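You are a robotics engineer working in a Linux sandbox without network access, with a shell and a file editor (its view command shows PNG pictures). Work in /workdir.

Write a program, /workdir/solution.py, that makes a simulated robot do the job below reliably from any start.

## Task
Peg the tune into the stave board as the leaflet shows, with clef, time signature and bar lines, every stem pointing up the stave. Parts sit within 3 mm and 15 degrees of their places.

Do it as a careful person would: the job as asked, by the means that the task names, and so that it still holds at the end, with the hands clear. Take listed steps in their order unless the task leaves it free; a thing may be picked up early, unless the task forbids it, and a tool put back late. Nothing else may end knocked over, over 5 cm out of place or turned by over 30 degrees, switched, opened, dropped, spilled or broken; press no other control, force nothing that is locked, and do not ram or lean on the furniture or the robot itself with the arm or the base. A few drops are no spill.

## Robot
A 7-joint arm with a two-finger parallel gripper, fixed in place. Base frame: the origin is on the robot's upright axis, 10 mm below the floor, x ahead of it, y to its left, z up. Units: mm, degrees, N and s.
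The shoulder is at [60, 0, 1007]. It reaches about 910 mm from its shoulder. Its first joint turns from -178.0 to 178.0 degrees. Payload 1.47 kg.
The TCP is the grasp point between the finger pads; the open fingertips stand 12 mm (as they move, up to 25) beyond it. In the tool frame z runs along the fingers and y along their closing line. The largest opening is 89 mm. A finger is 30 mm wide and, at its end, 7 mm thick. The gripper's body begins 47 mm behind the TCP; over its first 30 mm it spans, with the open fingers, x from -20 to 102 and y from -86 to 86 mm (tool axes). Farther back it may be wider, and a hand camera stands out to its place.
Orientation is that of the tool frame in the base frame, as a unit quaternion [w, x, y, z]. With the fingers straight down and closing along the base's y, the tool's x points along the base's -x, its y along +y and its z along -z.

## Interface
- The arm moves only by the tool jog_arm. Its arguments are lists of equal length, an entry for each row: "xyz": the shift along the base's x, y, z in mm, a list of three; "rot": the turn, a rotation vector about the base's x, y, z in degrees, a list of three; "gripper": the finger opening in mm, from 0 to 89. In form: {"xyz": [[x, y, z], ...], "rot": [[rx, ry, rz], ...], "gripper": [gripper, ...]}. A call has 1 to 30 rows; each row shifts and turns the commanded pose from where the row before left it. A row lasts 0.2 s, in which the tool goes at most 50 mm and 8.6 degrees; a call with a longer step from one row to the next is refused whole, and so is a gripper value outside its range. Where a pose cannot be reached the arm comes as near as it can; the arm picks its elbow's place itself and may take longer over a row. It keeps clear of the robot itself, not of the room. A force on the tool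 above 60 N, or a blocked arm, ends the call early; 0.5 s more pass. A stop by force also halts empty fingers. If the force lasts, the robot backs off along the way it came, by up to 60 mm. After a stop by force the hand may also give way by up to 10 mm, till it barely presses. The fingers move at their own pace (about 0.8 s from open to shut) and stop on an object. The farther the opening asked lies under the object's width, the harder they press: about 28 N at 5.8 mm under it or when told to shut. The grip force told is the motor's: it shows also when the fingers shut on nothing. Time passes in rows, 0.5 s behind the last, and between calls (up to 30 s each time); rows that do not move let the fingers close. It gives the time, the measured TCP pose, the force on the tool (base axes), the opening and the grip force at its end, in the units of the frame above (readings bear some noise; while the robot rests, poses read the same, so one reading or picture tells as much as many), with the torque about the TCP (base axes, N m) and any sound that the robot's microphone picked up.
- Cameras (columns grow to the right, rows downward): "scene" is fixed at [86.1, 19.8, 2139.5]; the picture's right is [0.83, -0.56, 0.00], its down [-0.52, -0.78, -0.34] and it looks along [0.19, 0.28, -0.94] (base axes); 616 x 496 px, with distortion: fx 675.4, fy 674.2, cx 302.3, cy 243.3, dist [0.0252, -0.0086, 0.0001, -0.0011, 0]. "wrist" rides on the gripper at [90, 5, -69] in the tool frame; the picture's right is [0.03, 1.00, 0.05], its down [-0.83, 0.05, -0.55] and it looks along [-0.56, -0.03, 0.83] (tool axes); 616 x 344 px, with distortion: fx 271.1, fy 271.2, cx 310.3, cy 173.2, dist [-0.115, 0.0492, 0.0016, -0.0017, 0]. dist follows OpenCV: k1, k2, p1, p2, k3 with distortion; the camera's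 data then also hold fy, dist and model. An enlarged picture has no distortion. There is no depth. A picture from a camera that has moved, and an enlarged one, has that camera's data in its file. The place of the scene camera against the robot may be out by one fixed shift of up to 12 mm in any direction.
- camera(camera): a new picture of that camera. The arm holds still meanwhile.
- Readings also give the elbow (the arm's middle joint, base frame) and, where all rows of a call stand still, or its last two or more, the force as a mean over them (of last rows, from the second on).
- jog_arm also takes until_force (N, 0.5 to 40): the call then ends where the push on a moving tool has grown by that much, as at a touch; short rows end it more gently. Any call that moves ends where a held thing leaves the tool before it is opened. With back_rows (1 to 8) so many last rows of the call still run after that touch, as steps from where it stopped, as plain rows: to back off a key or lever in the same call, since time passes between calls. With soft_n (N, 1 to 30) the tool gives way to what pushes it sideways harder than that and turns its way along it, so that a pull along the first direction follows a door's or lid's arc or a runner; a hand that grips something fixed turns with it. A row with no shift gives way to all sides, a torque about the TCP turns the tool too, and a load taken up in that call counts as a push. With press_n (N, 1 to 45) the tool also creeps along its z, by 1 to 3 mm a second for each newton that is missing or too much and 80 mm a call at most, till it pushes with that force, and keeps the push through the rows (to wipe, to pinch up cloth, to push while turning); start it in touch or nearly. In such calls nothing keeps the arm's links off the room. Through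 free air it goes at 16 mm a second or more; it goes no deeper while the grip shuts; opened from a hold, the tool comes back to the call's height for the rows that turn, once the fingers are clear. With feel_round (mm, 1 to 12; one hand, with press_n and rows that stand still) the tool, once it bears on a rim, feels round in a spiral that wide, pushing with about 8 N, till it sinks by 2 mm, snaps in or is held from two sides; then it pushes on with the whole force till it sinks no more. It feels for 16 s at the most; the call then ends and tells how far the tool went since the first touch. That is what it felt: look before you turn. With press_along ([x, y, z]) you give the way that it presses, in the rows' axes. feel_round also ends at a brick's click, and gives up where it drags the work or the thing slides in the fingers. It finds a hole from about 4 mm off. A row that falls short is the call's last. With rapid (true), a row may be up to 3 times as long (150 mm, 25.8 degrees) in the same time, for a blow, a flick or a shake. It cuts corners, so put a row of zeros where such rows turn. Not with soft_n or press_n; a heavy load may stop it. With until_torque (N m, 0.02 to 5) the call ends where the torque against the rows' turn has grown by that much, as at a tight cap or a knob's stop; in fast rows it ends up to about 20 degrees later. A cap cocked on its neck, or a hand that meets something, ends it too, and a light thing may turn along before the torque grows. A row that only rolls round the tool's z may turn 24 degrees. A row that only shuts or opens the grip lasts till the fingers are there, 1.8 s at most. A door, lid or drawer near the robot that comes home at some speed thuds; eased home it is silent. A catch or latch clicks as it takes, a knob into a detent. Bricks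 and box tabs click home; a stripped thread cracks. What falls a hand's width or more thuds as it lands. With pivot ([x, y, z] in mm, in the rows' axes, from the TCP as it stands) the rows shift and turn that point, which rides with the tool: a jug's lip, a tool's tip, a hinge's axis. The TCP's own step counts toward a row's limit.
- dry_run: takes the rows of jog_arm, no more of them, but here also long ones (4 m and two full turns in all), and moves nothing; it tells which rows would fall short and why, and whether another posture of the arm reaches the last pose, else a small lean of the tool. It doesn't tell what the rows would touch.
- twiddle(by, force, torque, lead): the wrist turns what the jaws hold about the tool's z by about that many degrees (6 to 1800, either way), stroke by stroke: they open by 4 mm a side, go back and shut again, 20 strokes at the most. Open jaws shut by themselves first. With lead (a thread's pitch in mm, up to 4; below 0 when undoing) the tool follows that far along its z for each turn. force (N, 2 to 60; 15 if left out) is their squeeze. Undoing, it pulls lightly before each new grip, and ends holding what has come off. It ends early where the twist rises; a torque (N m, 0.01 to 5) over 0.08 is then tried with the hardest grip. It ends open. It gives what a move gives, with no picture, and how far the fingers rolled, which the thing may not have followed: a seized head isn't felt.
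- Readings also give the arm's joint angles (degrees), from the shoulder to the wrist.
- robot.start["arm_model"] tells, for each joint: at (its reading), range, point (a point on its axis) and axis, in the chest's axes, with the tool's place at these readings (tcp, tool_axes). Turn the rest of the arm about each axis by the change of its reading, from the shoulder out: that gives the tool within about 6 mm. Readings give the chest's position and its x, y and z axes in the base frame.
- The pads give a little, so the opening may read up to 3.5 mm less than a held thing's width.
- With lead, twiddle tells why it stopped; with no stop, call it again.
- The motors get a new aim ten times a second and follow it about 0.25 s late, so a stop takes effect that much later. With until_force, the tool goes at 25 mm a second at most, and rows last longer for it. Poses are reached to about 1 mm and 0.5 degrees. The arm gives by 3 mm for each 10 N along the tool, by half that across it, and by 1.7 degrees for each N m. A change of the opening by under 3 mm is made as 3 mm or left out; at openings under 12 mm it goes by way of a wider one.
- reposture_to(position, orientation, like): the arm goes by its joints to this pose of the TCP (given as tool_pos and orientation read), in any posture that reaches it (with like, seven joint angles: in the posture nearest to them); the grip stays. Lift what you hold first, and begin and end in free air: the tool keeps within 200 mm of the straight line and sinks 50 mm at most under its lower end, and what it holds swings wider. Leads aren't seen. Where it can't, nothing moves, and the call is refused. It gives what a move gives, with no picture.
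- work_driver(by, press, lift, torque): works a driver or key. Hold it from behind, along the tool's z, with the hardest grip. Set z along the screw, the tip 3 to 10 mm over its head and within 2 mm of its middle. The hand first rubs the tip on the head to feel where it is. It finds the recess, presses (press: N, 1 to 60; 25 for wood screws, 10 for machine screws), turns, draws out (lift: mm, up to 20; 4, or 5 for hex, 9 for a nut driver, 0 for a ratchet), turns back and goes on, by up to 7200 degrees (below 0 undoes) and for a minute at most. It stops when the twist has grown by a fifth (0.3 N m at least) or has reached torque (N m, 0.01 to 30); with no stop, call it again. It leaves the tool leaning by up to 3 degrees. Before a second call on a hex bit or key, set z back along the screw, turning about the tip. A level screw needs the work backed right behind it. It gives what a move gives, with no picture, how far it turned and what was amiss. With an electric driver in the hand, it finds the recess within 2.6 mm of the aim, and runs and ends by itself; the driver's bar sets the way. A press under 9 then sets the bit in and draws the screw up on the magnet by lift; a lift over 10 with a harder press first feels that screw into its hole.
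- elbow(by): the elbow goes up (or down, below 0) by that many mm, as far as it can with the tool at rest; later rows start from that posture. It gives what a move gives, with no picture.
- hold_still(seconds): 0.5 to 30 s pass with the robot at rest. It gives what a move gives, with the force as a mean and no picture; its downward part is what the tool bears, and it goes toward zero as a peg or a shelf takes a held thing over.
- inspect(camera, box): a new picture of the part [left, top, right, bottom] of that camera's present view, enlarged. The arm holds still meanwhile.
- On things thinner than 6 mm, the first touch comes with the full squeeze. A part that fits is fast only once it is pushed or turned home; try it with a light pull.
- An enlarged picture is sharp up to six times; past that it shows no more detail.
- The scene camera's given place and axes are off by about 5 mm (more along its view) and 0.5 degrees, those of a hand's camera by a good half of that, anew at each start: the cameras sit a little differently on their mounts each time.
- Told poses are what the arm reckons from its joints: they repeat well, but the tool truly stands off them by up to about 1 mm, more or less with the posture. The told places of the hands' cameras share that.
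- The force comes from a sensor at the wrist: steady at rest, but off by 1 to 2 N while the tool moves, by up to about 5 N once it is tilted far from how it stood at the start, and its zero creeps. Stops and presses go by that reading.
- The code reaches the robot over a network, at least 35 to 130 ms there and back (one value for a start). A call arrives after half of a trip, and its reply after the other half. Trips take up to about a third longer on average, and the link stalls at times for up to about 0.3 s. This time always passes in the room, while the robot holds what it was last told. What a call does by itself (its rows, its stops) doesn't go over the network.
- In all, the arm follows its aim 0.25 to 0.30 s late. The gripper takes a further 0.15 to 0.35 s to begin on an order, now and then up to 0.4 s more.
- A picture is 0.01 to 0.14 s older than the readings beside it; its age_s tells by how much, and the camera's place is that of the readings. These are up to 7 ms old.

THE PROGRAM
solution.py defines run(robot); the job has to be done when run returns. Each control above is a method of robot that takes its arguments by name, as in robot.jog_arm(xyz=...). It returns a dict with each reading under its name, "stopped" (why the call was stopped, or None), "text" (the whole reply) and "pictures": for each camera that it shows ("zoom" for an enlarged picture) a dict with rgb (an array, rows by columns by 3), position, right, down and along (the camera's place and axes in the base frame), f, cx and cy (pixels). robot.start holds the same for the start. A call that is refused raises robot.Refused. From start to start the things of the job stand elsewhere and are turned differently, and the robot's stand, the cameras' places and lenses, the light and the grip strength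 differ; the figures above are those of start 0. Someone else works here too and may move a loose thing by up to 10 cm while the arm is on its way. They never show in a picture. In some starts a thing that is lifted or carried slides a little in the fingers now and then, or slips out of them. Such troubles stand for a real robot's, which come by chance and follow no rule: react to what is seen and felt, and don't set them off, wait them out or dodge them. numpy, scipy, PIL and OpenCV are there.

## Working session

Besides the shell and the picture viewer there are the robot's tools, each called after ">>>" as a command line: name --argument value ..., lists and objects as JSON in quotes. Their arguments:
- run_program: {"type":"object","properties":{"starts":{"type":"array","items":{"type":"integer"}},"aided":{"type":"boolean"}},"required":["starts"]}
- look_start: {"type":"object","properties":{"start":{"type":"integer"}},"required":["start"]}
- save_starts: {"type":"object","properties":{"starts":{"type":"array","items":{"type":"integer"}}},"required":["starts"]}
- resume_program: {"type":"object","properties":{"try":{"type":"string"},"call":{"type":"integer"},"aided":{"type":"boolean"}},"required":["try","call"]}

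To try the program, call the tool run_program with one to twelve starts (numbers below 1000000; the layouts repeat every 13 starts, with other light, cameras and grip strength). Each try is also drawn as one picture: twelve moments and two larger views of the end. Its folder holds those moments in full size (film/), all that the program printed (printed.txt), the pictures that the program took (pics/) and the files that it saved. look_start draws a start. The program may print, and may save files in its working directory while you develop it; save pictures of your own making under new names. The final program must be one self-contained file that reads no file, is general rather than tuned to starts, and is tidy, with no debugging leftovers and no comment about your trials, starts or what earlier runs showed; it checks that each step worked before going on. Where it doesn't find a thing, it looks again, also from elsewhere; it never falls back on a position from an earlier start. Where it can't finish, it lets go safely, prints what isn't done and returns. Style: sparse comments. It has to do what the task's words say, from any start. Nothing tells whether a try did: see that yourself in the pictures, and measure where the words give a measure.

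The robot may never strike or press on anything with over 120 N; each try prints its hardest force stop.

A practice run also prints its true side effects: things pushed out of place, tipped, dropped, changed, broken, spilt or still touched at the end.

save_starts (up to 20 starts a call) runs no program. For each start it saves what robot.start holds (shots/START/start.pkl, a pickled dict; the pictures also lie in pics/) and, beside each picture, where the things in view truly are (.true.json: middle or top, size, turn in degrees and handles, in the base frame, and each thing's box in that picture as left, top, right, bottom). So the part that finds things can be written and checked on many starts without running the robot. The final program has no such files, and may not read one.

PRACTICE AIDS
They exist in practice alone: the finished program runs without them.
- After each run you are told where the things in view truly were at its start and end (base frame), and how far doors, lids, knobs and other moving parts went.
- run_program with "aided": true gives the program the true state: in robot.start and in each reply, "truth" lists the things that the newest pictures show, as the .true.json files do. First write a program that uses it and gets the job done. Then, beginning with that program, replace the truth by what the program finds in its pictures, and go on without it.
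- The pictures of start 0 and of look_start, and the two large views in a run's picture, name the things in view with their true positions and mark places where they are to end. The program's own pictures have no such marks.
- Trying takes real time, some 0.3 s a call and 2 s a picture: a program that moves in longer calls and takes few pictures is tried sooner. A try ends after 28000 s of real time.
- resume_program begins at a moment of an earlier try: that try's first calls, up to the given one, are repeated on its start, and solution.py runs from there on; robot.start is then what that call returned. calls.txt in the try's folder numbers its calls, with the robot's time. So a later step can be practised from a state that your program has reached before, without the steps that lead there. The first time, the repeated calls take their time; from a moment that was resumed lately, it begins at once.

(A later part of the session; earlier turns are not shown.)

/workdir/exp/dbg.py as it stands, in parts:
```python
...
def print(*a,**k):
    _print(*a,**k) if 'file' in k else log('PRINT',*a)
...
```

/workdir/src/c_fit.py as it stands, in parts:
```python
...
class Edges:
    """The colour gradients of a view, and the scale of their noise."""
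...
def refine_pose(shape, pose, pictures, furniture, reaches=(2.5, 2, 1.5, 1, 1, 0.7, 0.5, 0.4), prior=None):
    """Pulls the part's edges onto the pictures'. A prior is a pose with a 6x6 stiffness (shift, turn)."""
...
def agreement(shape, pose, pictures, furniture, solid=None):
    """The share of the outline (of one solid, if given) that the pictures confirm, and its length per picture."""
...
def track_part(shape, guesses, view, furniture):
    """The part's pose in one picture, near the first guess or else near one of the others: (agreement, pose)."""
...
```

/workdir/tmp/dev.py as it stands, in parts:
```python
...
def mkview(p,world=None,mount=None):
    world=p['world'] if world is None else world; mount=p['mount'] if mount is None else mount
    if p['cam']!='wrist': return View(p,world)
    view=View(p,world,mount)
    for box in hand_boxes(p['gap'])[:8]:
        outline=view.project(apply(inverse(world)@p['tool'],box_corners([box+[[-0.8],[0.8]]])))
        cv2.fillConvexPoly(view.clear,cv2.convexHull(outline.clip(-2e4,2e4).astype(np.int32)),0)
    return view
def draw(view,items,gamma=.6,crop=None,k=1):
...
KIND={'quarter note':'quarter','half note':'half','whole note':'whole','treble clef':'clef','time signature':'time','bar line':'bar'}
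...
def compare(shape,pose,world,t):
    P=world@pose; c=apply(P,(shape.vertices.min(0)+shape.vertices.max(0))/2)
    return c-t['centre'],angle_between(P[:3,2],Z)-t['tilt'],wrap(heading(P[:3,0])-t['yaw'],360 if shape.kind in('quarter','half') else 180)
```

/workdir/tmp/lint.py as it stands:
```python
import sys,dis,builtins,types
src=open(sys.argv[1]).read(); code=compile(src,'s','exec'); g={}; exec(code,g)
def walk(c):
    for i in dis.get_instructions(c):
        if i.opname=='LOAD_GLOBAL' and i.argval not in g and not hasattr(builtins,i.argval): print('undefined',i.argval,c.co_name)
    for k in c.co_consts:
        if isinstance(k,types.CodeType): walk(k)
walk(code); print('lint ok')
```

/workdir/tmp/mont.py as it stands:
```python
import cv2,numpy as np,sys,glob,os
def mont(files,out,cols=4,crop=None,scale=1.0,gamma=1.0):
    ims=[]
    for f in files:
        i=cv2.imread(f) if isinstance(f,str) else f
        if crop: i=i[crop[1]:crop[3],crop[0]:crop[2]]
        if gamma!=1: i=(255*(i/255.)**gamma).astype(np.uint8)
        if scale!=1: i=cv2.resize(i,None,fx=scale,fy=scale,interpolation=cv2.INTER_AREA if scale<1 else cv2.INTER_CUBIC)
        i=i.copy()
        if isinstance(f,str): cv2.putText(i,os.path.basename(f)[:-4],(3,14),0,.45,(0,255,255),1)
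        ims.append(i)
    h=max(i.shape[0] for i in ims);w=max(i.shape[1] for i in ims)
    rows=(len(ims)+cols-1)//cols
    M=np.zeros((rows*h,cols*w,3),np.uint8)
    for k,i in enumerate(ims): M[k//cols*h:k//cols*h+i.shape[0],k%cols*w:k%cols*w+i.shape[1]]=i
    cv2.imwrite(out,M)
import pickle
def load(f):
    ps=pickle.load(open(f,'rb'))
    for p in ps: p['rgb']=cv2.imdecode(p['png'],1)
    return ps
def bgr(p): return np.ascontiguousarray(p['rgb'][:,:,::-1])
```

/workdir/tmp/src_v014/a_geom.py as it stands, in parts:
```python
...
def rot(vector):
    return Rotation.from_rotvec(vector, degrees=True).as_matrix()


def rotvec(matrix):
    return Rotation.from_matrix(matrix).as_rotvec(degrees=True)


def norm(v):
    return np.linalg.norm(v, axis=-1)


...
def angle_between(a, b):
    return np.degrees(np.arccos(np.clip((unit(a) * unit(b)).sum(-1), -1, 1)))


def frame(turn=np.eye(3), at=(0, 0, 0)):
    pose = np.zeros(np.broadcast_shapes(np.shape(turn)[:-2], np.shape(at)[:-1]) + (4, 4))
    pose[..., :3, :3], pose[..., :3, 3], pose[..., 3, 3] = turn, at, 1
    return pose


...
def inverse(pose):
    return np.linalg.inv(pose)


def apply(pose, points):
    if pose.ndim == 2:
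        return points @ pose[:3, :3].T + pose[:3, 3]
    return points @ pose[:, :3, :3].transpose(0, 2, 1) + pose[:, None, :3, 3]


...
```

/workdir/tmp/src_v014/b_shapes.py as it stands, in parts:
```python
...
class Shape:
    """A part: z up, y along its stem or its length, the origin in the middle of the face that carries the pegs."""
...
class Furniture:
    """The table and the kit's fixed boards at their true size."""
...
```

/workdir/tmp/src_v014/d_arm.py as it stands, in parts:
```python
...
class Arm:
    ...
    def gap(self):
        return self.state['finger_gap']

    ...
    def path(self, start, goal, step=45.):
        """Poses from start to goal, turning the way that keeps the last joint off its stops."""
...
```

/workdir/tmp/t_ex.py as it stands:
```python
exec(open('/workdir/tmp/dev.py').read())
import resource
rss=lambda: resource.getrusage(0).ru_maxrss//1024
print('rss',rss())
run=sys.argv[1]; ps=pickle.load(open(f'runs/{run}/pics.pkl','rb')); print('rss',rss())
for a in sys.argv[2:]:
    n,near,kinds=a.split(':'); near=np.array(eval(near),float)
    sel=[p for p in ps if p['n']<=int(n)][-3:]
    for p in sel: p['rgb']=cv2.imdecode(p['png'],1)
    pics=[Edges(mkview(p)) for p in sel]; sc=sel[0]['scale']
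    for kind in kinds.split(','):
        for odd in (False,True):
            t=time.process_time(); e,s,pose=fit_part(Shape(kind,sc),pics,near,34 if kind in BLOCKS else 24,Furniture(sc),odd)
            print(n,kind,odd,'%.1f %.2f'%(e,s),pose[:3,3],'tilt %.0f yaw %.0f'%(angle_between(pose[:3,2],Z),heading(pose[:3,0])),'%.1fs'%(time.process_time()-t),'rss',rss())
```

View /workdir/tmp/m1.png

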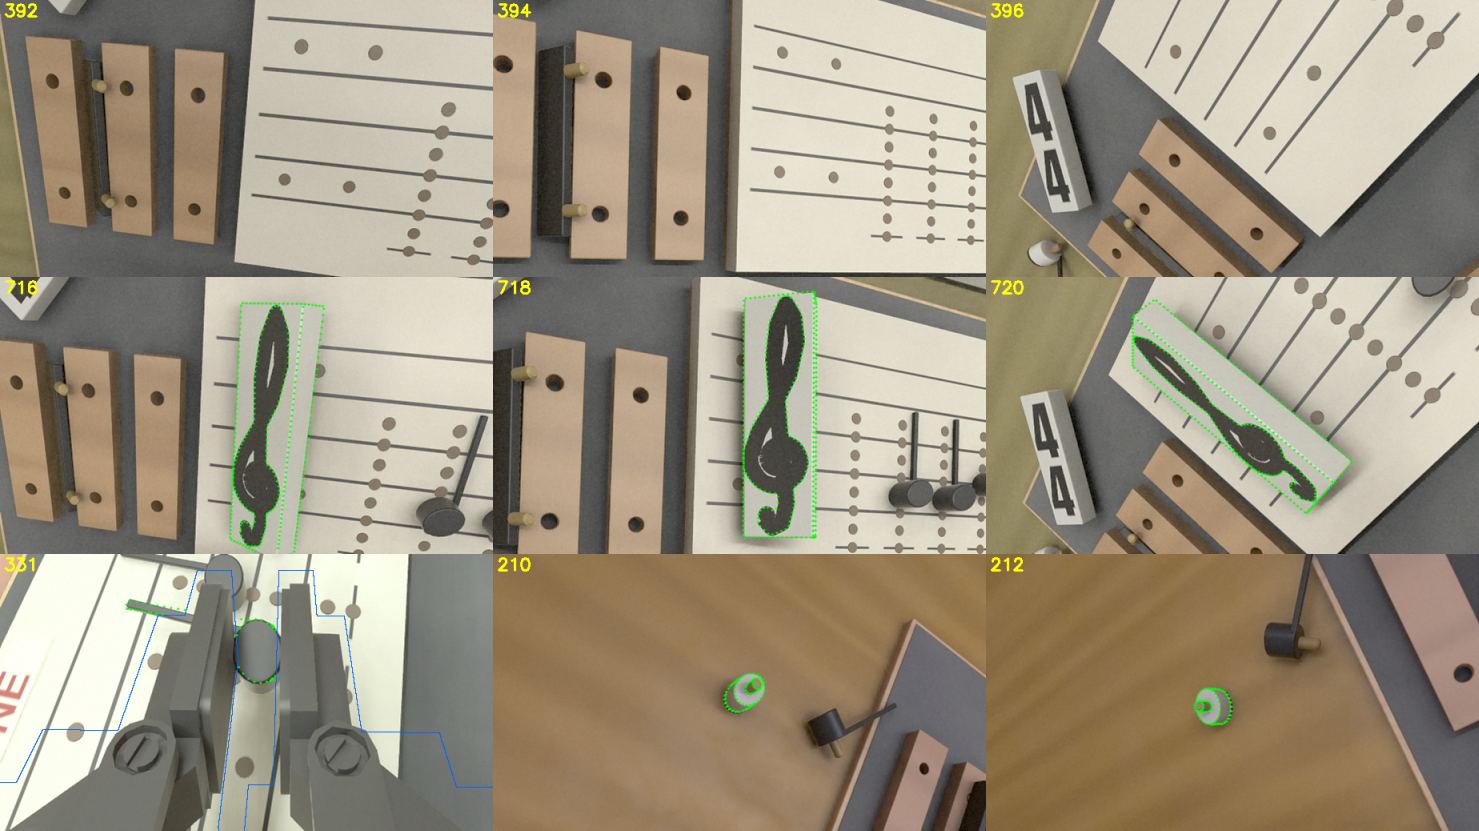

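```bash
cd /workdir && cat > tmp/slide.py <<'EOF'
exec(open('/workdir/tmp/dev.py').read())
np.set_printoptions(precision=1)
S=[]
for d in sorted(sum([glob.glob(f'runs/{a}*') for a in sys.argv[1:]],[])):
    if not os.path.exists(d+'/pics.pkl'): continue
    for p in pickle.load(open(d+'/pics.pkl','rb')):
        if p['tag']!='lower' or 'fit' not in p or not p['truth']: continue
        sh=Shape(p['fit'][0],p['scale']); ts=[t for t in p['truth'] if KIND.get(t['name'])==sh.kind]
        if not ts: continue
        dd,dt,dy=min((compare(sh,p['guess'],p['world'],t) for t in ts),key=lambda c:norm(c[0]))
        p['rgb']=cv2.imdecode(p['png'],1); v=mkview(p); del p['rgb']; F=Furniture(p['scale'])
        s,pose=track_part(sh,[p['guess']],v,F); ln=agreement(sh,pose,[Edges(v)],F)[1]; sl=inverse(p['guess'])@pose; S.append(s)
        if norm(dd)>2.4 or abs(dt)>4 or (s<.64 and ln>3): print(d[5:],p['n'],sh.kind[0],'true',dd@p['tool'][:3,:3],'dt%.0f'%dt,'first %.2f len %.0f moved %.1f %.0f'%(s,ln,norm(apply(sl,sh.middle)-sh.middle),norm(rotvec(sl[:3,:3]))),'tilt %.0f'%angle_between(p['tool'][:3,2],-Z))
print(len(S),np.percentile(S,[5,25,50]).round(2).tolist())
EOF
(python3 tmp/slide.py 014 015 > tmp/o2.txt 2>&1 &); python3 tmp/t_ex.py 015_start17 '426:(-365,-20,-4):bar' '433:(-325,-20,-4):bar' '458:(-346,-66,-12):bar'; sleep 25; cat tmp/o2.txt
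```

```text
rss 97
rss 185
426 bar False -1.7 0.44 [-337.48  -19.52   -7.54] tilt 104 yaw -180 1.7s rss 268
426 bar True -1.1 0.44 [-352.02  -19.96   -6.2 ] tilt 123 yaw -179 1.5s rss 268
433 bar False 0.7 0.46 [-340.67  -19.39  -10.9 ] tilt 13 yaw -0 1.6s rss 295
433 bar True 12.3 0.54 [-339.19  -19.86   -5.69] tilt 139 yaw -179 1.5s rss 295
458 bar False -3.0 0.42 [-349.27  -34.85  -11.59] tilt 16 yaw 0 1.6s rss 295
458 bar True -3.0 0.42 [-349.27  -34.85  -11.59] tilt 16 yaw 0 1.6s rss 295
```

```bash
cd /workdir && cat > tmp/t_w.py <<'EOF'
exec(open('/workdir/tmp/dev.py').read())
ps=pickle.load(open('runs/015_start17/pics.pkl','rb')); ims=[]
for n in (426,433):
    sel=[p for p in ps if p['n']<=n][-3:]
    for p in sel: p['rgb']=cv2.imdecode(p['png'],1)
    pics=[Edges(mkview(p)) for p in sel]; sc=sel[0]['scale']; sh=Shape('bar',sc); F=Furniture(sc)
    t=[t for t in sel[0]['truth'] if t['name']=='bar line'][0]; c=apply(inverse(sel[0]['world']),np.array(t['centre'])); print(c,t['tilt'])
    R=rot(-t['tilt']*Y); pose=frame(R,c-R@(3*Z)); pose=refine_pose(sh,pose,pics,F,(1,1,.7,.5,.4)); print(pose[:3,3],angle_between(pose[:3,2],Z),agreement(sh,pose,pics,F),[round(agreement(sh,pose,pics,F,k)[0],2) for k in range(3)],F.gap(sh,pose))
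    if n==433: ims+=[draw(e.view,[(sh,pose)],k=2,crop=480) for e in pics]
mont(ims,'tmp/m1.png',3)
EOF
python3 tmp/t_w.py; cat tmp/o2.txt
```

```text
[-341.02  -20.27   -8.62] 139
[-338.75  -19.8    -6.24] 137.38241305452215 (np.float64(0.5799605324458271), np.float64(134.63333333366666)) [np.float64(0.74), np.float64(0.33), np.float64(0.23)] 0.21273988469499727
[-341.02  -20.27   -8.62] 139
[-338.84  -19.9    -6.09] 138.22314214610006 (np.float64(0.529502234489977), np.float64(134.86666666699998)) [np.float64(0.64), np.float64(0.34), np.float64(0.27)] 0.6834925162079211
014_start6 555 c true [ 0.1 -0.  -3.7] dt0 first 0.75 len 210 moved 3.0 1 tilt 0
015_start10 314 q true [-1.3  0.  -2.7] dt0 first 0.85 len 68 moved 1.6 2 tilt 15
015_start10 331 q true [ 0.3 -0.5 -1.9] dt1 first 0.53 len 36 moved 0.8 1 tilt 60
015_start10 511 h true [ 1.2 -0.  -2.4] dt-0 first 0.89 len 70 moved 0.2 2 tilt 0
015_start10 577 q true [ 0.6 -0.3 -1.8] dt0 first 0.56 len 37 moved 0.7 1 tilt 60
015_start45 476 q true [-1.4  0.4 -0.1] dt-1 first 0.59 len 8 moved 0.1 1 tilt 2
291 [0.69, 0.79, 0.83]
```

View /workdir/tmp/m1.png

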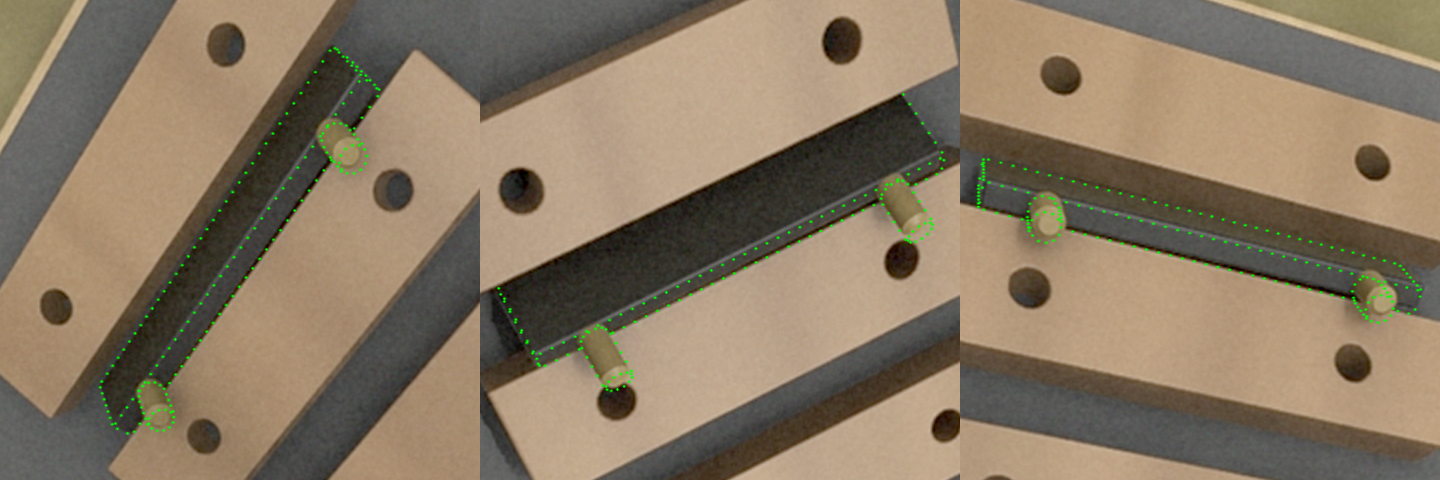

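```bash
cd /workdir && ls && wc -l src/*.py exp/*.py && cat mk.sh && ps aux | grep -v grep | grep -E "python|sleep|mem" | head
```

```text
exp
mk.sh
pics
runs
shots
solution.py
src
start0
tmp
   206 src/a_geom.py
   165 src/b_shapes.py
   207 src/c_fit.py
    55 src/c_leaflet.py
   133 src/c_tray.py
   217 src/d_arm.py
   180 src/e_bench.py
   155 src/f_stock.py
   208 src/g_plan.py
   140 src/h_hand.py
   156 src/i_job.py
    77 exp/dbg.py
    31 exp/e1.py
    25 exp/e2.py
    32 exp/e3.py
    55 exp/e4.py
    23 exp/e5.py
    90 exp/lib0.py
    40 exp/rec.py
  2195 total
cd /workdir; cat src/*.py exp/rec.py exp/dbg.py > solution.py; python3 tmp/lint.py solution.py
agent     7398  0.0  0.0   7696  3420 ?        S    19:51   0:00 sleep 20
```

```bash
cd /workdir && cat src/a_geom.py src/b_shapes.py
```

```text
"""Pegs the leaflet's tune into the stave board.

Work is done in the board frame: origin in the middle of the board's top, x along the stave, y up the stave.
Poses are 4x4 matrices, lengths are mm and angles degrees.
"""
import contextlib
import copy
import itertools
from collections import Counter

import cv2
import numpy as np
from scipy import ndimage
from scipy.optimize import least_squares, minimize
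from scipy.spatial.transform import Rotation

# The kit's shape at nominal size. Its true size, place and height are measured at run time.
COLUMNS = [('clef', -240.5), ('time', -208.5), ('note', -172.5), ('note', -140.5), ('note', -108.5),
           ('note', -76.5), ('bar', -48.5), ('note', -20.5), ('note', 11.5), ('bar', 39.5), ('note', 67.5),
           ('note', 99.5), ('note', 131.5), ('note', 163.5), ('bar', 191.5), ('note', 219.5)]
PITCH_ROWS = np.arange(-55., 16, 10)
PAIR_ROWS = np.array([-25., 35])
DOTS = np.array([(x, y, 0) for kind, x in COLUMNS for y in (PITCH_ROWS if kind == 'note' else PAIR_ROWS)])
RACK_TOP, MAT_TOP, TABLE_TOP = -8.5, -20.5, -29.3
RACK_HOLES = np.array([(62. * k, -190, RACK_TOP) for k in range(-5, 6)])
HOLDERS = np.array([(x, -20, RACK_TOP) for x in (-365, -325, -288, 310, 365)])
FURNITURE = [('rim', (-400, -240, TABLE_TOP), (400, 100, MAT_TOP - 0.8)),
             ('mat', (-397, -237, TABLE_TOP), (397, 97, MAT_TOP)),
             ('wood', (-350, -205, MAT_TOP), (350, -134.7, RACK_TOP)),
             *[('wood', (x - 12, -70, MAT_TOP), (x + 12, 30, RACK_TOP)) for x in HOLDERS[:, 0]],
             ('board', (-262, -75, MAT_TOP), (262, 75, 0))]

X, Y, Z = np.eye(3)
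DOWN = np.diag([1., -1, -1])


class Trouble(Exception):
    """A step did not work."""


# ---------------------------------------------------------------- geometry

def rot(vector):
    return Rotation.from_rotvec(vector, degrees=True).as_matrix()


def rotvec(matrix):
    return Rotation.from_matrix(matrix).as_rotvec(degrees=True)


def norm(v):
    return np.linalg.norm(v, axis=-1)


def unit(v):
    return np.asarray(v) / np.maximum(norm(v), 1e-9)[..., None]


def heading(v):
    return np.degrees(np.arctan2(v[..., 1], v[..., 0]))


def wrap(angle, period=360):
    return (angle + period / 2) % period - period / 2


def direction(azimuth, zenith=90):
    a, z = np.radians([azimuth, zenith])
    return np.array([np.cos(a) * np.sin(z), np.sin(a) * np.sin(z), np.cos(z)])


def angle_between(a, b):
    return np.degrees(np.arccos(np.clip((unit(a) * unit(b)).sum(-1), -1, 1)))


def frame(turn=np.eye(3), at=(0, 0, 0)):
    pose = np.zeros(np.broadcast_shapes(np.shape(turn)[:-2], np.shape(at)[:-1]) + (4, 4))
    pose[..., :3, :3], pose[..., :3, 3], pose[..., 3, 3] = turn, at, 1
    return pose


def shifted(pose, by):
    return frame(pose[..., :3, :3], pose[..., :3, 3] + by)


def inverse(pose):
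    return np.linalg.inv(pose)


def apply(pose, points):
    if pose.ndim == 2:
        return points @ pose[:3, :3].T + pose[:3, 3]
    return points @ pose[:, :3, :3].transpose(0, 2, 1) + pose[:, None, :3, 3]


def spans(boxes):
    """Turns boxes given by two corners into boxes given by a centre and three half edges."""
    low, high = np.split(np.asarray(boxes, float), 2, -2)
    return np.concatenate([(low + high) / 2, (high - low) / 2 * np.eye(3)], -2)


def placed(pose, boxes):
    boxes = boxes @ np.swapaxes(pose[..., None, :3, :3], -1, -2)
    boxes[..., 0, :] += pose[..., None, :3, 3]
    return boxes


def clearance(bodies, shifts, obstacles, enough):
    """The gap, up to `enough`, between the obstacles and each body of boxes at each of its shifts."""
    gaps = np.full(shifts.shape[:2], enough, np.float32)
    low, high = shifts.min(1, keepdims=True), shifts.max(1, keepdims=True)
    centres, extents = bodies[:, :, 0] + (low + high) / 2, np.abs(bodies[:, :, 1:]).sum(2) + (high - low) / 2
    first, second = np.triu_indices(6, 1)
    for obstacle in obstacles:
        apart = (np.abs(centres - obstacle[0]) - extents - np.abs(obstacle[1:]).sum(0)).max(2)
        for box in np.flatnonzero((apart < enough).any(0)):
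            near = np.flatnonzero(apart[:, box] < enough)
            edges = np.concatenate([bodies[near, box, 1:], np.broadcast_to(obstacle[1:], (len(near), 3, 3))], 1)
            axes = unit(np.cross(edges[:, first], edges[:, second]) + 1e-6 * Z).astype(np.float32)
            offsets = (shifts[near] + bodies[near, box, :1] - obstacle[0]).astype(np.float32)
            radii = np.abs(axes @ edges.transpose(0, 2, 1)).sum(2, keepdims=True, dtype=np.float32)
            gaps[near] = np.minimum(gaps[near], (np.abs(axes @ offsets.transpose(0, 2, 1)) - radii).max(1))
    return gaps


def grid(xs, ys, z):
    x, y = np.meshgrid(xs, ys)
    return np.stack([x, y, z + 0. * x], -1)


def blur(image, sigma):
    return cv2.GaussianBlur(np.asarray(image, np.float32), (0, 0), sigma)


def disc(radius):
    return cv2.getStructuringElement(cv2.MORPH_ELLIPSE, (2 * int(radius) + 1,) * 2)


def sample(image, pixels):
    """Interpolates an image at an array of pixel positions of any shape."""
    flat = np.nan_to_num(pixels.reshape(-1, 2)).clip(-9, 9999).astype(np.float32)
    padded = np.concatenate([flat, np.zeros((-len(flat) % 512 or 512, 2), np.float32)]).reshape(-1, 512, 2)
    values = cv2.remap(image, padded, None, cv2.INTER_LINEAR, borderMode=cv2.BORDER_REPLICATE)
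    return values.reshape((-1,) + image.shape[2:])[:len(flat)].reshape(pixels.shape[:-1] + image.shape[2:])


def correlation(a, b):
    a, b = a - a.mean(), b - b.mean()
    return float((a * b).sum() / np.sqrt((a * a).sum() * (b * b).sum() + 1e-9))


class View:
    """A picture with its camera; `world` is the working frame and `mount` the camera's mounting error."""

    def __init__(self, picture, world=np.eye(4), mount=np.eye(4)):
        self.rgb = np.asarray(picture['rgb'], np.float32)
        self.size = np.array(self.rgb.shape[1::-1])
        axes = np.column_stack([picture[key] for key in ('right', 'down', 'along')])
        self.told = frame(rot(rotvec(axes)), picture['position'])
        self.pose = inverse(world) @ self.told @ mount
        self.focal = np.array([picture['f'], picture.get('fy', picture['f'])])
        self.centre = np.array([picture['cx'], picture['cy']])
        self.dist = picture.get('dist')
        self.clear = np.ones(self.rgb.shape[:2], np.uint8)
        self.log = np.log(self.rgb + 10)
        self.grey = self.log.mean(2)

    @property
    def eye(self):
        return self.pose[:3, 3]

    def project(self, points):
        local = (points - self.eye) @ self.pose[:3, :3]
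        xy = local[..., :2] / np.maximum(local[..., 2:], 1)
        if self.dist is not None:
            k1, k2, p1, p2, k3 = self.dist
            x, y = xy[..., 0], xy[..., 1]
            r = np.minimum(x * x + y * y, 3)
            radial = 1 + r * (k1 + r * (k2 + r * k3))
            xy = np.stack([x * radial + 2 * p1 * x * y + p2 * (r + 2 * x * x),
                           y * radial + 2 * p2 * x * y + p1 * (r + 2 * y * y)], -1)
        return xy * self.focal + self.centre

    def rays(self, pixels):
        xy = (np.asarray(pixels, float) - self.centre) / self.focal
        if self.dist is not None:
            xy = cv2.undistortPoints(xy.reshape(-1, 1, 2), np.eye(3), np.array(self.dist)).reshape(xy.shape)
        return np.concatenate([xy, np.ones_like(xy[..., :1])], -1) @ self.pose[:3, :3].T

    def on_level(self, pixels, z):
        rays = self.rays(pixels)
        return self.eye + rays * ((z - self.eye[2]) / np.minimum(rays[..., 2:], -0.05))

    def shows(self, pixels, margin=2):
        inside = ((pixels >= margin) & (pixels <= self.size - 1 - margin)).all(-1)
        return inside & (sample(self.clear, pixels) > 0)

    def without(self, bodies):
        """A copy of the view in which convex bodies, given by their corners, are masked out."""
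        view = copy.copy(self)
        view.clear = self.clear.copy()
        for corners in bodies:
            if ((corners - self.eye) @ self.pose[:3, 2]).min() > 1:
                outline = cv2.convexHull(self.project(corners).clip(-2e4, 2e4).astype(np.int32))
                cv2.fillConvexPoly(view.clear, outline, 0)
        return view


# ---------------------------------------------------------------- the parts' shapes

PEG, PEG_RADIUS = 10., 2.8
HEAD_RADII, HEAD_SLANT, HEAD_HEIGHT = np.array([9.5, 7.3]), 20., 15.9
RING_DEPTH, HOLLOW_RADII = 2.4, np.array([7.2, 4.7])
STEM = ((6.1, 0, 0), (9.1, 48, 3))
BLOCKS = {'clef': (32.4, 110, 14), 'time': (22, 80, 14), 'bar': (5, 81.6, 16)}
FOUR = np.array([(0.6, 2.7), (0.6, 7.9), (-8.7, 7.9), (-8.7, 13), (-2.8, 34.2), (6.8, 34.2), (6.8, 12.8), (8.6, 12.8),
                 (8.6, 7.9), (6.8, 7.9), (6.8, 2.7)])
TREBLE = np.array([(-3.4, -54), (-9, -48.8), (-8.8, -43.2), (-5.6, -40.6), (-1.4, -43), (0.2, -40.4), (0, -35),
                   (-5, -34.4), (-9.4, -32.2), (-13.4, -28), (-16, -23), (-16, -15), (-12, -4.2), (-4.4, 8.4),
                   (-5.8, 28.2), (-4.2, 42.6), (0.2, 52.6), (3.4, 54.4), (6.4, 52.4), (10.2, 45.8), (11.9, 33),
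                   (8.6, 18), (3.4, 7.6), (4.6, -8.6), (10, -12), (13.4, -18.2), (13.8, -21.8), (11.6, -28.4),
                   (7.2, -32.6), (7.6, -40.4), (4.8, -50.6)])
GLYPHS = {'time': [FOUR, FOUR - (0, 36.6)], 'clef': [TREBLE]}
BEVEL = 0.2
STEMMED, RINGED = ('quarter', 'half'), ('half', 'whole')
NOTES = STEMMED + ('whole',)
UNIT_BOX = np.array([(-0.5, -0.5, 0), (0.5, 0.5, 1)])


def edge_points(lines):
    """Points along lines given as (start, run, one face, other face), each with its line's direction and faces."""
    return np.array([(start + run * (k + 0.5) / count, unit(run), one, other) for start, run, one, other in lines
                     for count in [max(round(norm(run) / 2.2), 1)] for k in range(count)]).reshape(-1, 4, 3)


class Prism:
    """A convex upright prism, with points along its edges and on its faces."""

    def __init__(self, outline, bottom, top, tone):
        self.tone = tone
        corners = np.column_stack([outline, np.zeros(len(outline))])
        sides = np.roll(corners, -1, 0) - corners
        outward = unit(np.cross(sides, Z))
        self.vertices = np.concatenate([corners + bottom * Z, corners + top * Z])
        self.normals = np.concatenate([outward, [-Z, Z]])
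        self.offsets = np.concatenate([(outward * corners).sum(1), [-bottom, top]])
        lines = []
        for corner, side, face, previous in zip(corners, sides, outward, np.roll(outward, 1, 0)):
            lines += [(corner + bottom * Z, side, face, -Z), (corner + top * Z, side, face, Z),
                      (corner + bottom * Z, (top - bottom) * Z, face, previous)]
        self.edges = edge_points(lines)

    def blocks(self, points, eye):
        """Whether the prism lies between the points and the eye."""
        room = self.offsets - 0.15 - points @ self.normals.T
        rate = (eye - points) @ self.normals.T
        crossing = room / np.where(np.abs(rate) < 1e-9, 1e-9, rate)
        return np.where(rate < 0, crossing, 0).max(1) < np.where(rate >= 0, crossing, 1).min(1)


def oval(radii, centre=(0, 0), slant=0, count=24):
    angles = np.arange(count) * 2 * np.pi / count
    return np.column_stack([np.cos(angles), np.sin(angles)]) * radii @ rot(slant * Z)[:2, :2].T + centre


def cuboid(low, high, tone):
    return Prism([(low[0], low[1]), (high[0], low[1]), (high[0], high[1]), (low[0], high[1])], low[2], high[2], tone)


class Shape:
    """A part: z up, y along its stem or its length, the origin in the middle of the face that carries the pegs."""

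    def __init__(self, kind, scale):
        self.kind, self.scale = kind, scale
        if kind in NOTES:
            self.size = np.array([*2 * HEAD_RADII, HEAD_HEIGHT]) * scale
            self.pegs = np.zeros((1, 3))
            self.solids = [Prism(oval(HEAD_RADII * scale, slant=HEAD_SLANT), 0, self.size[2],
                                 'black' if kind == 'quarter' else 'white')]
            steps = np.array([(1, 0.4, 1), (0.78, 0.78, 1), (0.4, 1, 1)]) * self.size
            self.body = placed(frame(rot(HEAD_SLANT * Z)), spans(steps[:, None] * UNIT_BOX))
            if kind in STEMMED:
                self.solids.append(cuboid(*np.array(STEM) * scale, 'black'))
        else:
            self.size = np.array(BLOCKS[kind]) * scale
            self.pegs = np.outer(PAIR_ROWS - PAIR_ROWS.mean(), Y) * scale
            self.solids = [cuboid(*self.size * UNIT_BOX, 'black' if kind == 'bar' else 'white')]
            self.body = spans([self.size * UNIT_BOX])
        self.peg_length = PEG * scale
        self.solids += [Prism(oval(PEG_RADIUS * scale, peg[:2], count=12), -self.peg_length, 0, 'wood')
                        for peg in self.pegs]
        self.limbs = spans([(solid.vertices.min(0), solid.vertices.max(0)) for solid in self.solids[1:]])
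        self.boxes = np.concatenate([self.body, self.limbs])
        self.middle = self.size[2] / 2 * Z
        self.vertices = np.concatenate([solid.vertices for solid in self.solids])
        edges = [solid.edges for solid in self.solids] + [self.painted_edges()]
        self.points, self.tangents, *self.faces = np.concatenate(edges).transpose(1, 0, 2)
        self.owner = np.repeat(np.arange(len(edges)), [len(group) for group in edges])
        self.painted, self.owner = self.owner == len(self.solids), self.owner % len(self.solids)
        self.sharp = (self.faces[0] * self.faces[1]).sum(1) < 0.5
        self.points = self.points - BEVEL * sum(self.faces) * self.sharp[:, None]

    def head_oval(self, radii, depth):
        """Points round the head, `depth` under its top."""
        return np.insert(oval(radii, slant=HEAD_SLANT), 2, HEAD_HEIGHT - depth, 1) * self.scale

    def painted_edges(self):
        """The borders of a block's print, or of the black ring that caps a white note."""
        loops = [(np.insert(glyph * self.scale, 2, self.size[2], 1), True) for glyph in GLYPHS.get(self.kind, [])]
        if self.kind in RINGED:
            loops = [(self.head_oval(HOLLOW_RADII, 0), True), (self.head_oval(HEAD_RADII, RING_DEPTH), False)]
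        return edge_points((corner, side, *[Z if on_top else unit(np.cross(side, Z))] * 2)
                           for loop, on_top in loops for corner, side in zip(loop, np.roll(loop, -1, 0) - loop))

    def outline(self, eyes):
        """Which edge points stand out, and which lie on a mere crease, for eyes in the part's frame."""
        one, other = [(eyes @ face.T - (self.points * face).sum(1)) / norm(eyes)[..., None] for face in self.faces]
        return (one * other < 0) | (one > 0.2) & self.painted, (one > 0) & (other > 0) & self.sharp

    def resting_turns(self, unusual=False):
        """The ways in which the part may lie."""
        def turns(step, pitches, rolls, full=360):
            angles = [(yaw, pitch, roll) for pitch in pitches for roll in rolls
                      for yaw in np.arange(0, full, step / max(np.cos(np.radians(pitch)), 0.4))]
            return Rotation.from_euler('ZXY', angles, degrees=True).as_matrix()

        if self.kind == 'whole':
            return np.concatenate([turns(15, [0], [0, 180], 180), turns(10, [0], [60, 90, 110]),
                                   turns(10, [0], [60, 90, 110]) @ rot(70 * Z)])
        if self.kind in BLOCKS:
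            rolls = range(0, 360, 20) if unusual else (0, -25, 25, -90, 90, 180)
            return turns(4, (-16, -8, 0, 8, 16), rolls, 360 if self.kind in GLYPHS else 180)
        if unusual:
            return turns(5, range(-45, 80, 8), (-150, -120, -60, -30, 0, 30, 60, 120, 150, 180))
        return np.concatenate([turns(5, range(-35, 90, 6), (-93, 93)), turns(5, (-18, -11, -4, 3), (0, -12, 12)),
                               turns(5, (-10, 0, 10), [180])])


class Furniture:
    """The table and the kit's fixed boards at their true size."""

    def __init__(self, scale):
        table = ((-2000, -2000, -500), (2000, 2000, TABLE_TOP))
        self.corners = np.array([table] + [box for _, *box in FURNITURE]) * scale
        self.boxes = spans(self.corners)
        self.seats = np.array([*HOLDERS, *((x, PAIR_ROWS.mean(), 0) for kind, x in COLUMNS if kind != 'note')]) * scale
        self.holes = np.concatenate([DOTS, RACK_HOLES, *(HOLDERS + y * Y for y in PAIR_ROWS - PAIR_ROWS.mean())]) * scale

    def distance(self, points):
        """Signed distance from points to the furniture, with its holes taken as filled."""
        out = np.maximum(self.corners[:, 0] - points[:, None], points[:, None] - self.corners[:, 1])
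        return out.max(2).min(1)

    def floor(self, point):
        below = ((self.corners[:, 0] < point) & (point < self.corners[:, 1]))[:, :2].all(1)
        return self.corners[below, 1, 2].max()

    def hides(self, points, eye):
        crossings = (self.corners - points[:, None, None]) / (eye - points + 1e-9)[:, None, None]
        enters, leaves = crossings.min(2).max(2), crossings.max(2).min(2)
        return ((enters < leaves) & (enters > 0)).any(1)

    def pegged(self, shape, pose):
        """Which edge points of a part belong to a peg that stands in a hole."""
        tips = apply(pose, shape.pegs - shape.peg_length * Z)
        offsets = tips[:, None] - self.holes
        inside = ((norm(offsets[..., :2]) < 3) & (offsets[..., 2] < 0)).any(1) & (pose[2, 2] > 0.8)
        return np.concatenate([np.zeros(len(shape.solids) - len(tips), bool), inside])[shape.owner]

    def gap(self, shape, pose):
        return self.distance(apply(pose, shape.points[~self.pegged(shape, pose)])).min()
```

```bash
cd /workdir && cat src/c_fit.py
```

```text
# ---------------------------------------------------------------- fitting parts to pictures

class Edges:
    """The colour gradients of a view, and the scale of their noise."""

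    def __init__(self, view):
        self.view = view
        smooth = blur(view.log, 0.9)
        self.dx, self.dy = (cv2.Scharr(smooth, -1, *order, scale=1 / 32) for order in ((1, 0), (0, 1)))
        size = np.sqrt((self.dx ** 2 + self.dy ** 2).mean(2))
        floor = cv2.resize(ndimage.percentile_filter(size[::4, ::4], 35, 15), tuple(view.size))
        self.noise = np.clip(3.5 * floor, 0.006, 0.03) ** 2
        self.sorted = {}

    def across(self, pixels, normals):
        """Squared gradient along the normals, and how surely there is an edge of that direction."""
        dx, dy = sample(self.dx, pixels), sample(self.dy, pixels)
        power = ((dx * normals[..., :1] + dy * normals[..., 1:]) ** 2).mean(-1)
        whole = (dx ** 2 + dy ** 2).mean(-1) + 1e-12
        return power, power / (power + sample(self.noise, pixels)) * (power / whole) ** 4

    def by_direction(self, near, cell, half, bins):
        """Coarse maps of the edges of each direction, on a plane through `near` that faces the camera."""
        view = self.view
        if tuple(near) not in self.sorted:
            ahead = unit(near - view.eye)
            right = unit(np.cross(view.pose[:3, 1], ahead))
            axes = np.array([right, np.cross(ahead, right)])
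            fine = (np.arange(-3 * half, 3 * half + 3) - 1) * cell / 3
            pixels = view.project(near + grid(fine, fine, 0)[..., :2] @ axes)
            known = view.shows(pixels)
            maps = []
            for angle in np.arange(bins) * 180 / bins:
                along = unit(view.project(near + direction(angle)[:2] @ axes) - view.project(near))
                belief = np.full(known.shape, 0.2, np.float32)
                belief[known] = self.across(pixels[known], (along[::-1] * (1, -1)).astype(np.float32))[1]
                maps.append(blur(cv2.dilate(blur(belief, 0.8), disc(2)), 1.8)[1::3, 1::3] * 255)
            self.sorted[tuple(near)] = ahead, axes, np.array(maps, np.uint8)
        return self.sorted[tuple(near)]


def visible_edges(shape, pose, view, furniture):
    """Indices and weights of the edge points that the view shows."""
    eye = apply(inverse(pose), view.eye)
    outline, crease = shape.outline(eye)
    index = np.flatnonzero(outline | crease)
    points = apply(pose, shape.points[index])
    seen = view.shows(view.project(points))
    for number, solid in enumerate(shape.solids):
        seen &= ~solid.blocks(shape.points[index], eye) | (shape.owner[index] == number)
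    sunk = furniture.distance(points) < 0
    seen &= ~np.where(sunk, furniture.pegged(shape, pose)[index], furniture.hides(points, view.eye))
    return index[seen], np.where(outline[index[seen]], 1, 0.3)


def edge_misses(shape, pose, edges, index, reach):
    """For edge points: the signed distance in mm to the picture's edge, the belief in it, and its direction."""
    view = edges.view
    points = apply(pose, shape.points[index])
    outward = unit(np.cross(shape.tangents[index] @ pose[:3, :3].T, points - view.eye))
    pixels = view.project(points)
    along = unit(view.project(points + 0.1 * shape.tangents[index] @ pose[:3, :3].T) - pixels)
    normals = along[:, ::-1] * (1, -1)
    gain = ((view.project(points + outward) - pixels) * normals).sum(1)
    step = 0.7 / np.abs(gain).mean()
    count = int(2.2 * reach / step) + 2
    offsets = np.arange(-count, count + 1) * step
    power, belief = edges.across(pixels[:, None] + np.outer(gain, offsets)[..., None] * normals[:, None],
                                 normals[:, None])
    before, here, after = np.sqrt([power[:, :-2], power[:, 1:-1], power[:, 2:]])
    place = offsets[1:-1] + step * 0.5 * (before - after) / np.minimum(before + after - 2 * here, -1e-9)
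    belief = belief[:, 1:-1] * ((here >= before) & (here > after))
    best = (belief * here ** 0.3 * np.exp(-0.5 * (offsets[1:-1] / reach) ** 2)).argmax(1)
    rows = np.arange(len(index))
    return np.clip(place[rows, best], -9, 9), belief[rows, best], outward


def refine_pose(shape, pose, pictures, furniture, reaches=(2.5, 2, 1.5, 1, 1, 0.7, 0.5, 0.4), prior=None):
    """Pulls the part's edges onto the pictures'. A prior is a pose with a 6x6 stiffness (shift, turn)."""
    for reach in reaches:
        middle = apply(pose, shape.middle)
        normal, pull = np.diag([0.1] * 3 + [10.] * 3), np.zeros(6)
        for edges in pictures:
            index, weight = visible_edges(shape, pose, edges.view, furniture)
            if len(index) < 5:
                continue
            miss, belief, outward = edge_misses(shape, pose, edges, index, reach)
            weight = weight * belief / (1 + (miss / reach) ** 2) ** 2
            effect = np.hstack([outward, np.cross(apply(pose, shape.points[index]) - middle, outward)])
            normal += effect.T * weight @ effect
            pull += effect.T @ (weight * miss)
        points = apply(pose, shape.points[~furniture.pegged(shape, pose)])
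        depths = -furniture.distance(points) - 0.6
        points, depths = points[depths > 0], depths[depths > 0]
        outward = unit(np.stack([furniture.distance(points + 0.1 * axis) - furniture.distance(points)
                                 for axis in (X, Y, Z)], 1))
        effect = np.hstack([outward, np.cross(points - middle, outward)])
        normal += effect.T @ effect
        pull += effect.T @ np.minimum(depths, 2)
        if prior is not None:
            expected, stiffness = prior
            normal += stiffness
            pull += stiffness @ np.concatenate([apply(expected, shape.middle) - middle,
                                                np.radians(rotvec(expected[:3, :3] @ pose[:3, :3].T))])
        step = np.linalg.solve(normal, pull)
        turn = rot(np.degrees(step[3:]))
        pose = frame(turn, middle + step[:3] - turn @ middle) @ pose
    return pose


def agreement(shape, pose, pictures, furniture, solid=None):
    """The share of the outline (of one solid, if given) that the pictures confirm, and its length per picture."""
    hits = total = 1e-9
    for edges in pictures:
        index, weight = visible_edges(shape, pose, edges.view, furniture)
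        weight = weight * (solid is None or shape.owner[index] == solid)
        if len(index) >= 5:
            miss, belief, _ = edge_misses(shape, pose, edges, index, 0.4)
            hits += (weight * belief * np.exp(-0.5 * (miss / 0.45) ** 2)).sum()
            total += weight.sum()
    return hits / (total + 3), total / len(pictures)


def overlaps(shape, turns, places, edges, near):
    """How well the outline lies on the picture's edges, for each turn at each place."""
    cell, bins, half, taken = 1.25, 12, 96, 56
    ahead, axes, maps = edges.by_direction(near, cell, half, bins)
    spots = np.round((places - near) @ axes.T / cell).astype(int)
    low, extent = spots.min(0), np.ptp(spots, axis=0) + 1
    outline = shape.outline((edges.view.eye - near) @ turns + shape.middle)[0]
    order = np.argsort(np.random.default_rng(0).random(len(shape.points)) - outline, 1)
    order = np.take_along_axis(order, np.arange(taken) % outline.sum(1)[:, None], 1)
    offsets = (shape.points[order] - shape.middle) @ turns.transpose(0, 2, 1)
    flat = offsets @ axes.T / (1 + offsets @ ahead / norm(near - edges.view.eye))[..., None]
    corner = np.clip(np.round(flat / cell).astype(int) + half + low, 0, 2 * half + 1 - extent)
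    slope = heading(shape.tangents[order] @ turns.transpose(0, 2, 1) @ axes.T)
    windows = np.lib.stride_tricks.sliding_window_view(maps, extent[::-1], (1, 2))
    sums = windows[np.round(slope * bins / 180).astype(int) % bins, corner[..., 1], corner[..., 0]]
    return sums.sum(1, dtype=np.uint16)[:, spots[:, 1] - low[1], spots[:, 0] - low[0]]


def rough_poses(shape, pictures, near, spread, furniture, unusual, count):
    """Searches all resting turns and all places round `near` for the best overlaps of outline and edges."""
    turns = shape.resting_turns(unusual)
    across = np.arange(-spread, spread + 0.1, 1.6 if spread < 15 else 2.5)
    places = np.concatenate([grid(across, across, z).reshape(-1, 3) for z in np.arange(-14, 15, 2.8)])
    places = near + places[norm(places[:, :2]) <= spread + 1]
    poses, best = [], []
    for batch in np.array_split(turns, len(turns) // 64 + 1):
        scores = sum(overlaps(shape, batch, places, edges, near) for edges in pictures)
        poses.append(frame(batch, places[scores.argmax(1)] - batch @ shape.middle))
        best.append(scores.max(1))
    poses = np.concatenate(poses)[np.argsort(~np.concatenate(best))[:600]]
    depths = -furniture.distance(apply(poses, shape.solids[0].vertices).reshape(-1, 3)).reshape(len(poses), -1)
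    poses = poses[np.argsort(depths.max(1) > 5, kind='stable')]
    marks = apply(poses, shape.vertices[::7])
    chosen = []
    while len(poses) and len(chosen) < count:
        chosen.append(poses[0])
        other = norm(marks - marks[0]).max(1) > 9
        poses, marks = poses[other], marks[other]
    return chosen


def fit_part(shape, pictures, near, spread, furniture, unusual=False):
    """The best pose of the part near a place: (evidence, agreement, pose)."""
    def rated(pose):
        share, length = agreement(shape, pose, pictures, furniture)
        gap = furniture.gap(shape, pose)
        share -= 0.08 * max(-gap - 1.3, 0) + 0.03 * max(gap - 2, 0)
        return (share - 0.45) * length, share, pose

    starts = rough_poses(shape, pictures, near, spread, furniture, unusual, 18 if shape.kind == 'bar' else 8)
    if shape.kind in BLOCKS:
        starts += [frame(rot(yaw * Z), seat) for seat in furniture.seats if norm(seat - near) < 20 for yaw in (0, 180)]
    tries = [rated(refine_pose(shape, pose, pictures, furniture, (2, 1.5, 1, 0.7))) for pose in starts]
    poses = [pose for _, _, pose in sorted(tries, key=lambda fit: -fit[0])[:3]]
    poses += [poses[0] @ frame(rot(180 * Z))] * (shape.kind in GLYPHS)
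    return max((rated(refine_pose(shape, pose, pictures, furniture)) for pose in poses), key=lambda fit: fit[0])


def track_part(shape, guesses, view, furniture):
    """The part's pose in one picture, near the first guess or else near one of the others: (agreement, pose)."""
    pictures, results = [Edges(view)], []
    for guess in guesses:
        pose = refine_pose(shape, guess, pictures, furniture, prior=(guess, np.diag([0.3] * 3 + [100] * 3)))
        share, length = agreement(shape, pose, pictures, furniture)
        results.append(((share - 0.45) * length, share, pose))
        if results[0][1] > 0.6:
            break
    return max(results, key=lambda result: result[0])[1:]


def ring_contrast(shape, pose, pictures):
    """How much lighter a note's head is than the place of a white note's ring."""
    middle = (HEAD_RADII + HOLLOW_RADII) / 2
    white = np.concatenate([shape.head_oval(0.6 * HOLLOW_RADII, 0), shape.head_oval(HEAD_RADII, 2.5 * RING_DEPTH)])
    black = np.concatenate([shape.head_oval(middle, 0), shape.head_oval(HEAD_RADII, RING_DEPTH / 2)])
    faces = np.where(white[:, 2:] > black[:, 2:] - 0.1, Z, unit(black * (1, 1, 0)))
    steps = [[0]]
    for view in (edges.view for edges in pictures):
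        pixels = view.project(apply(pose, np.array([white, black])))
        seen = view.shows(pixels).all(0) & (faces @ unit(apply(inverse(pose), view.eye)) > 0.35)
        steps.append(np.subtract(*sample(view.grey, pixels))[seen])
    return np.median(np.concatenate(steps))
```

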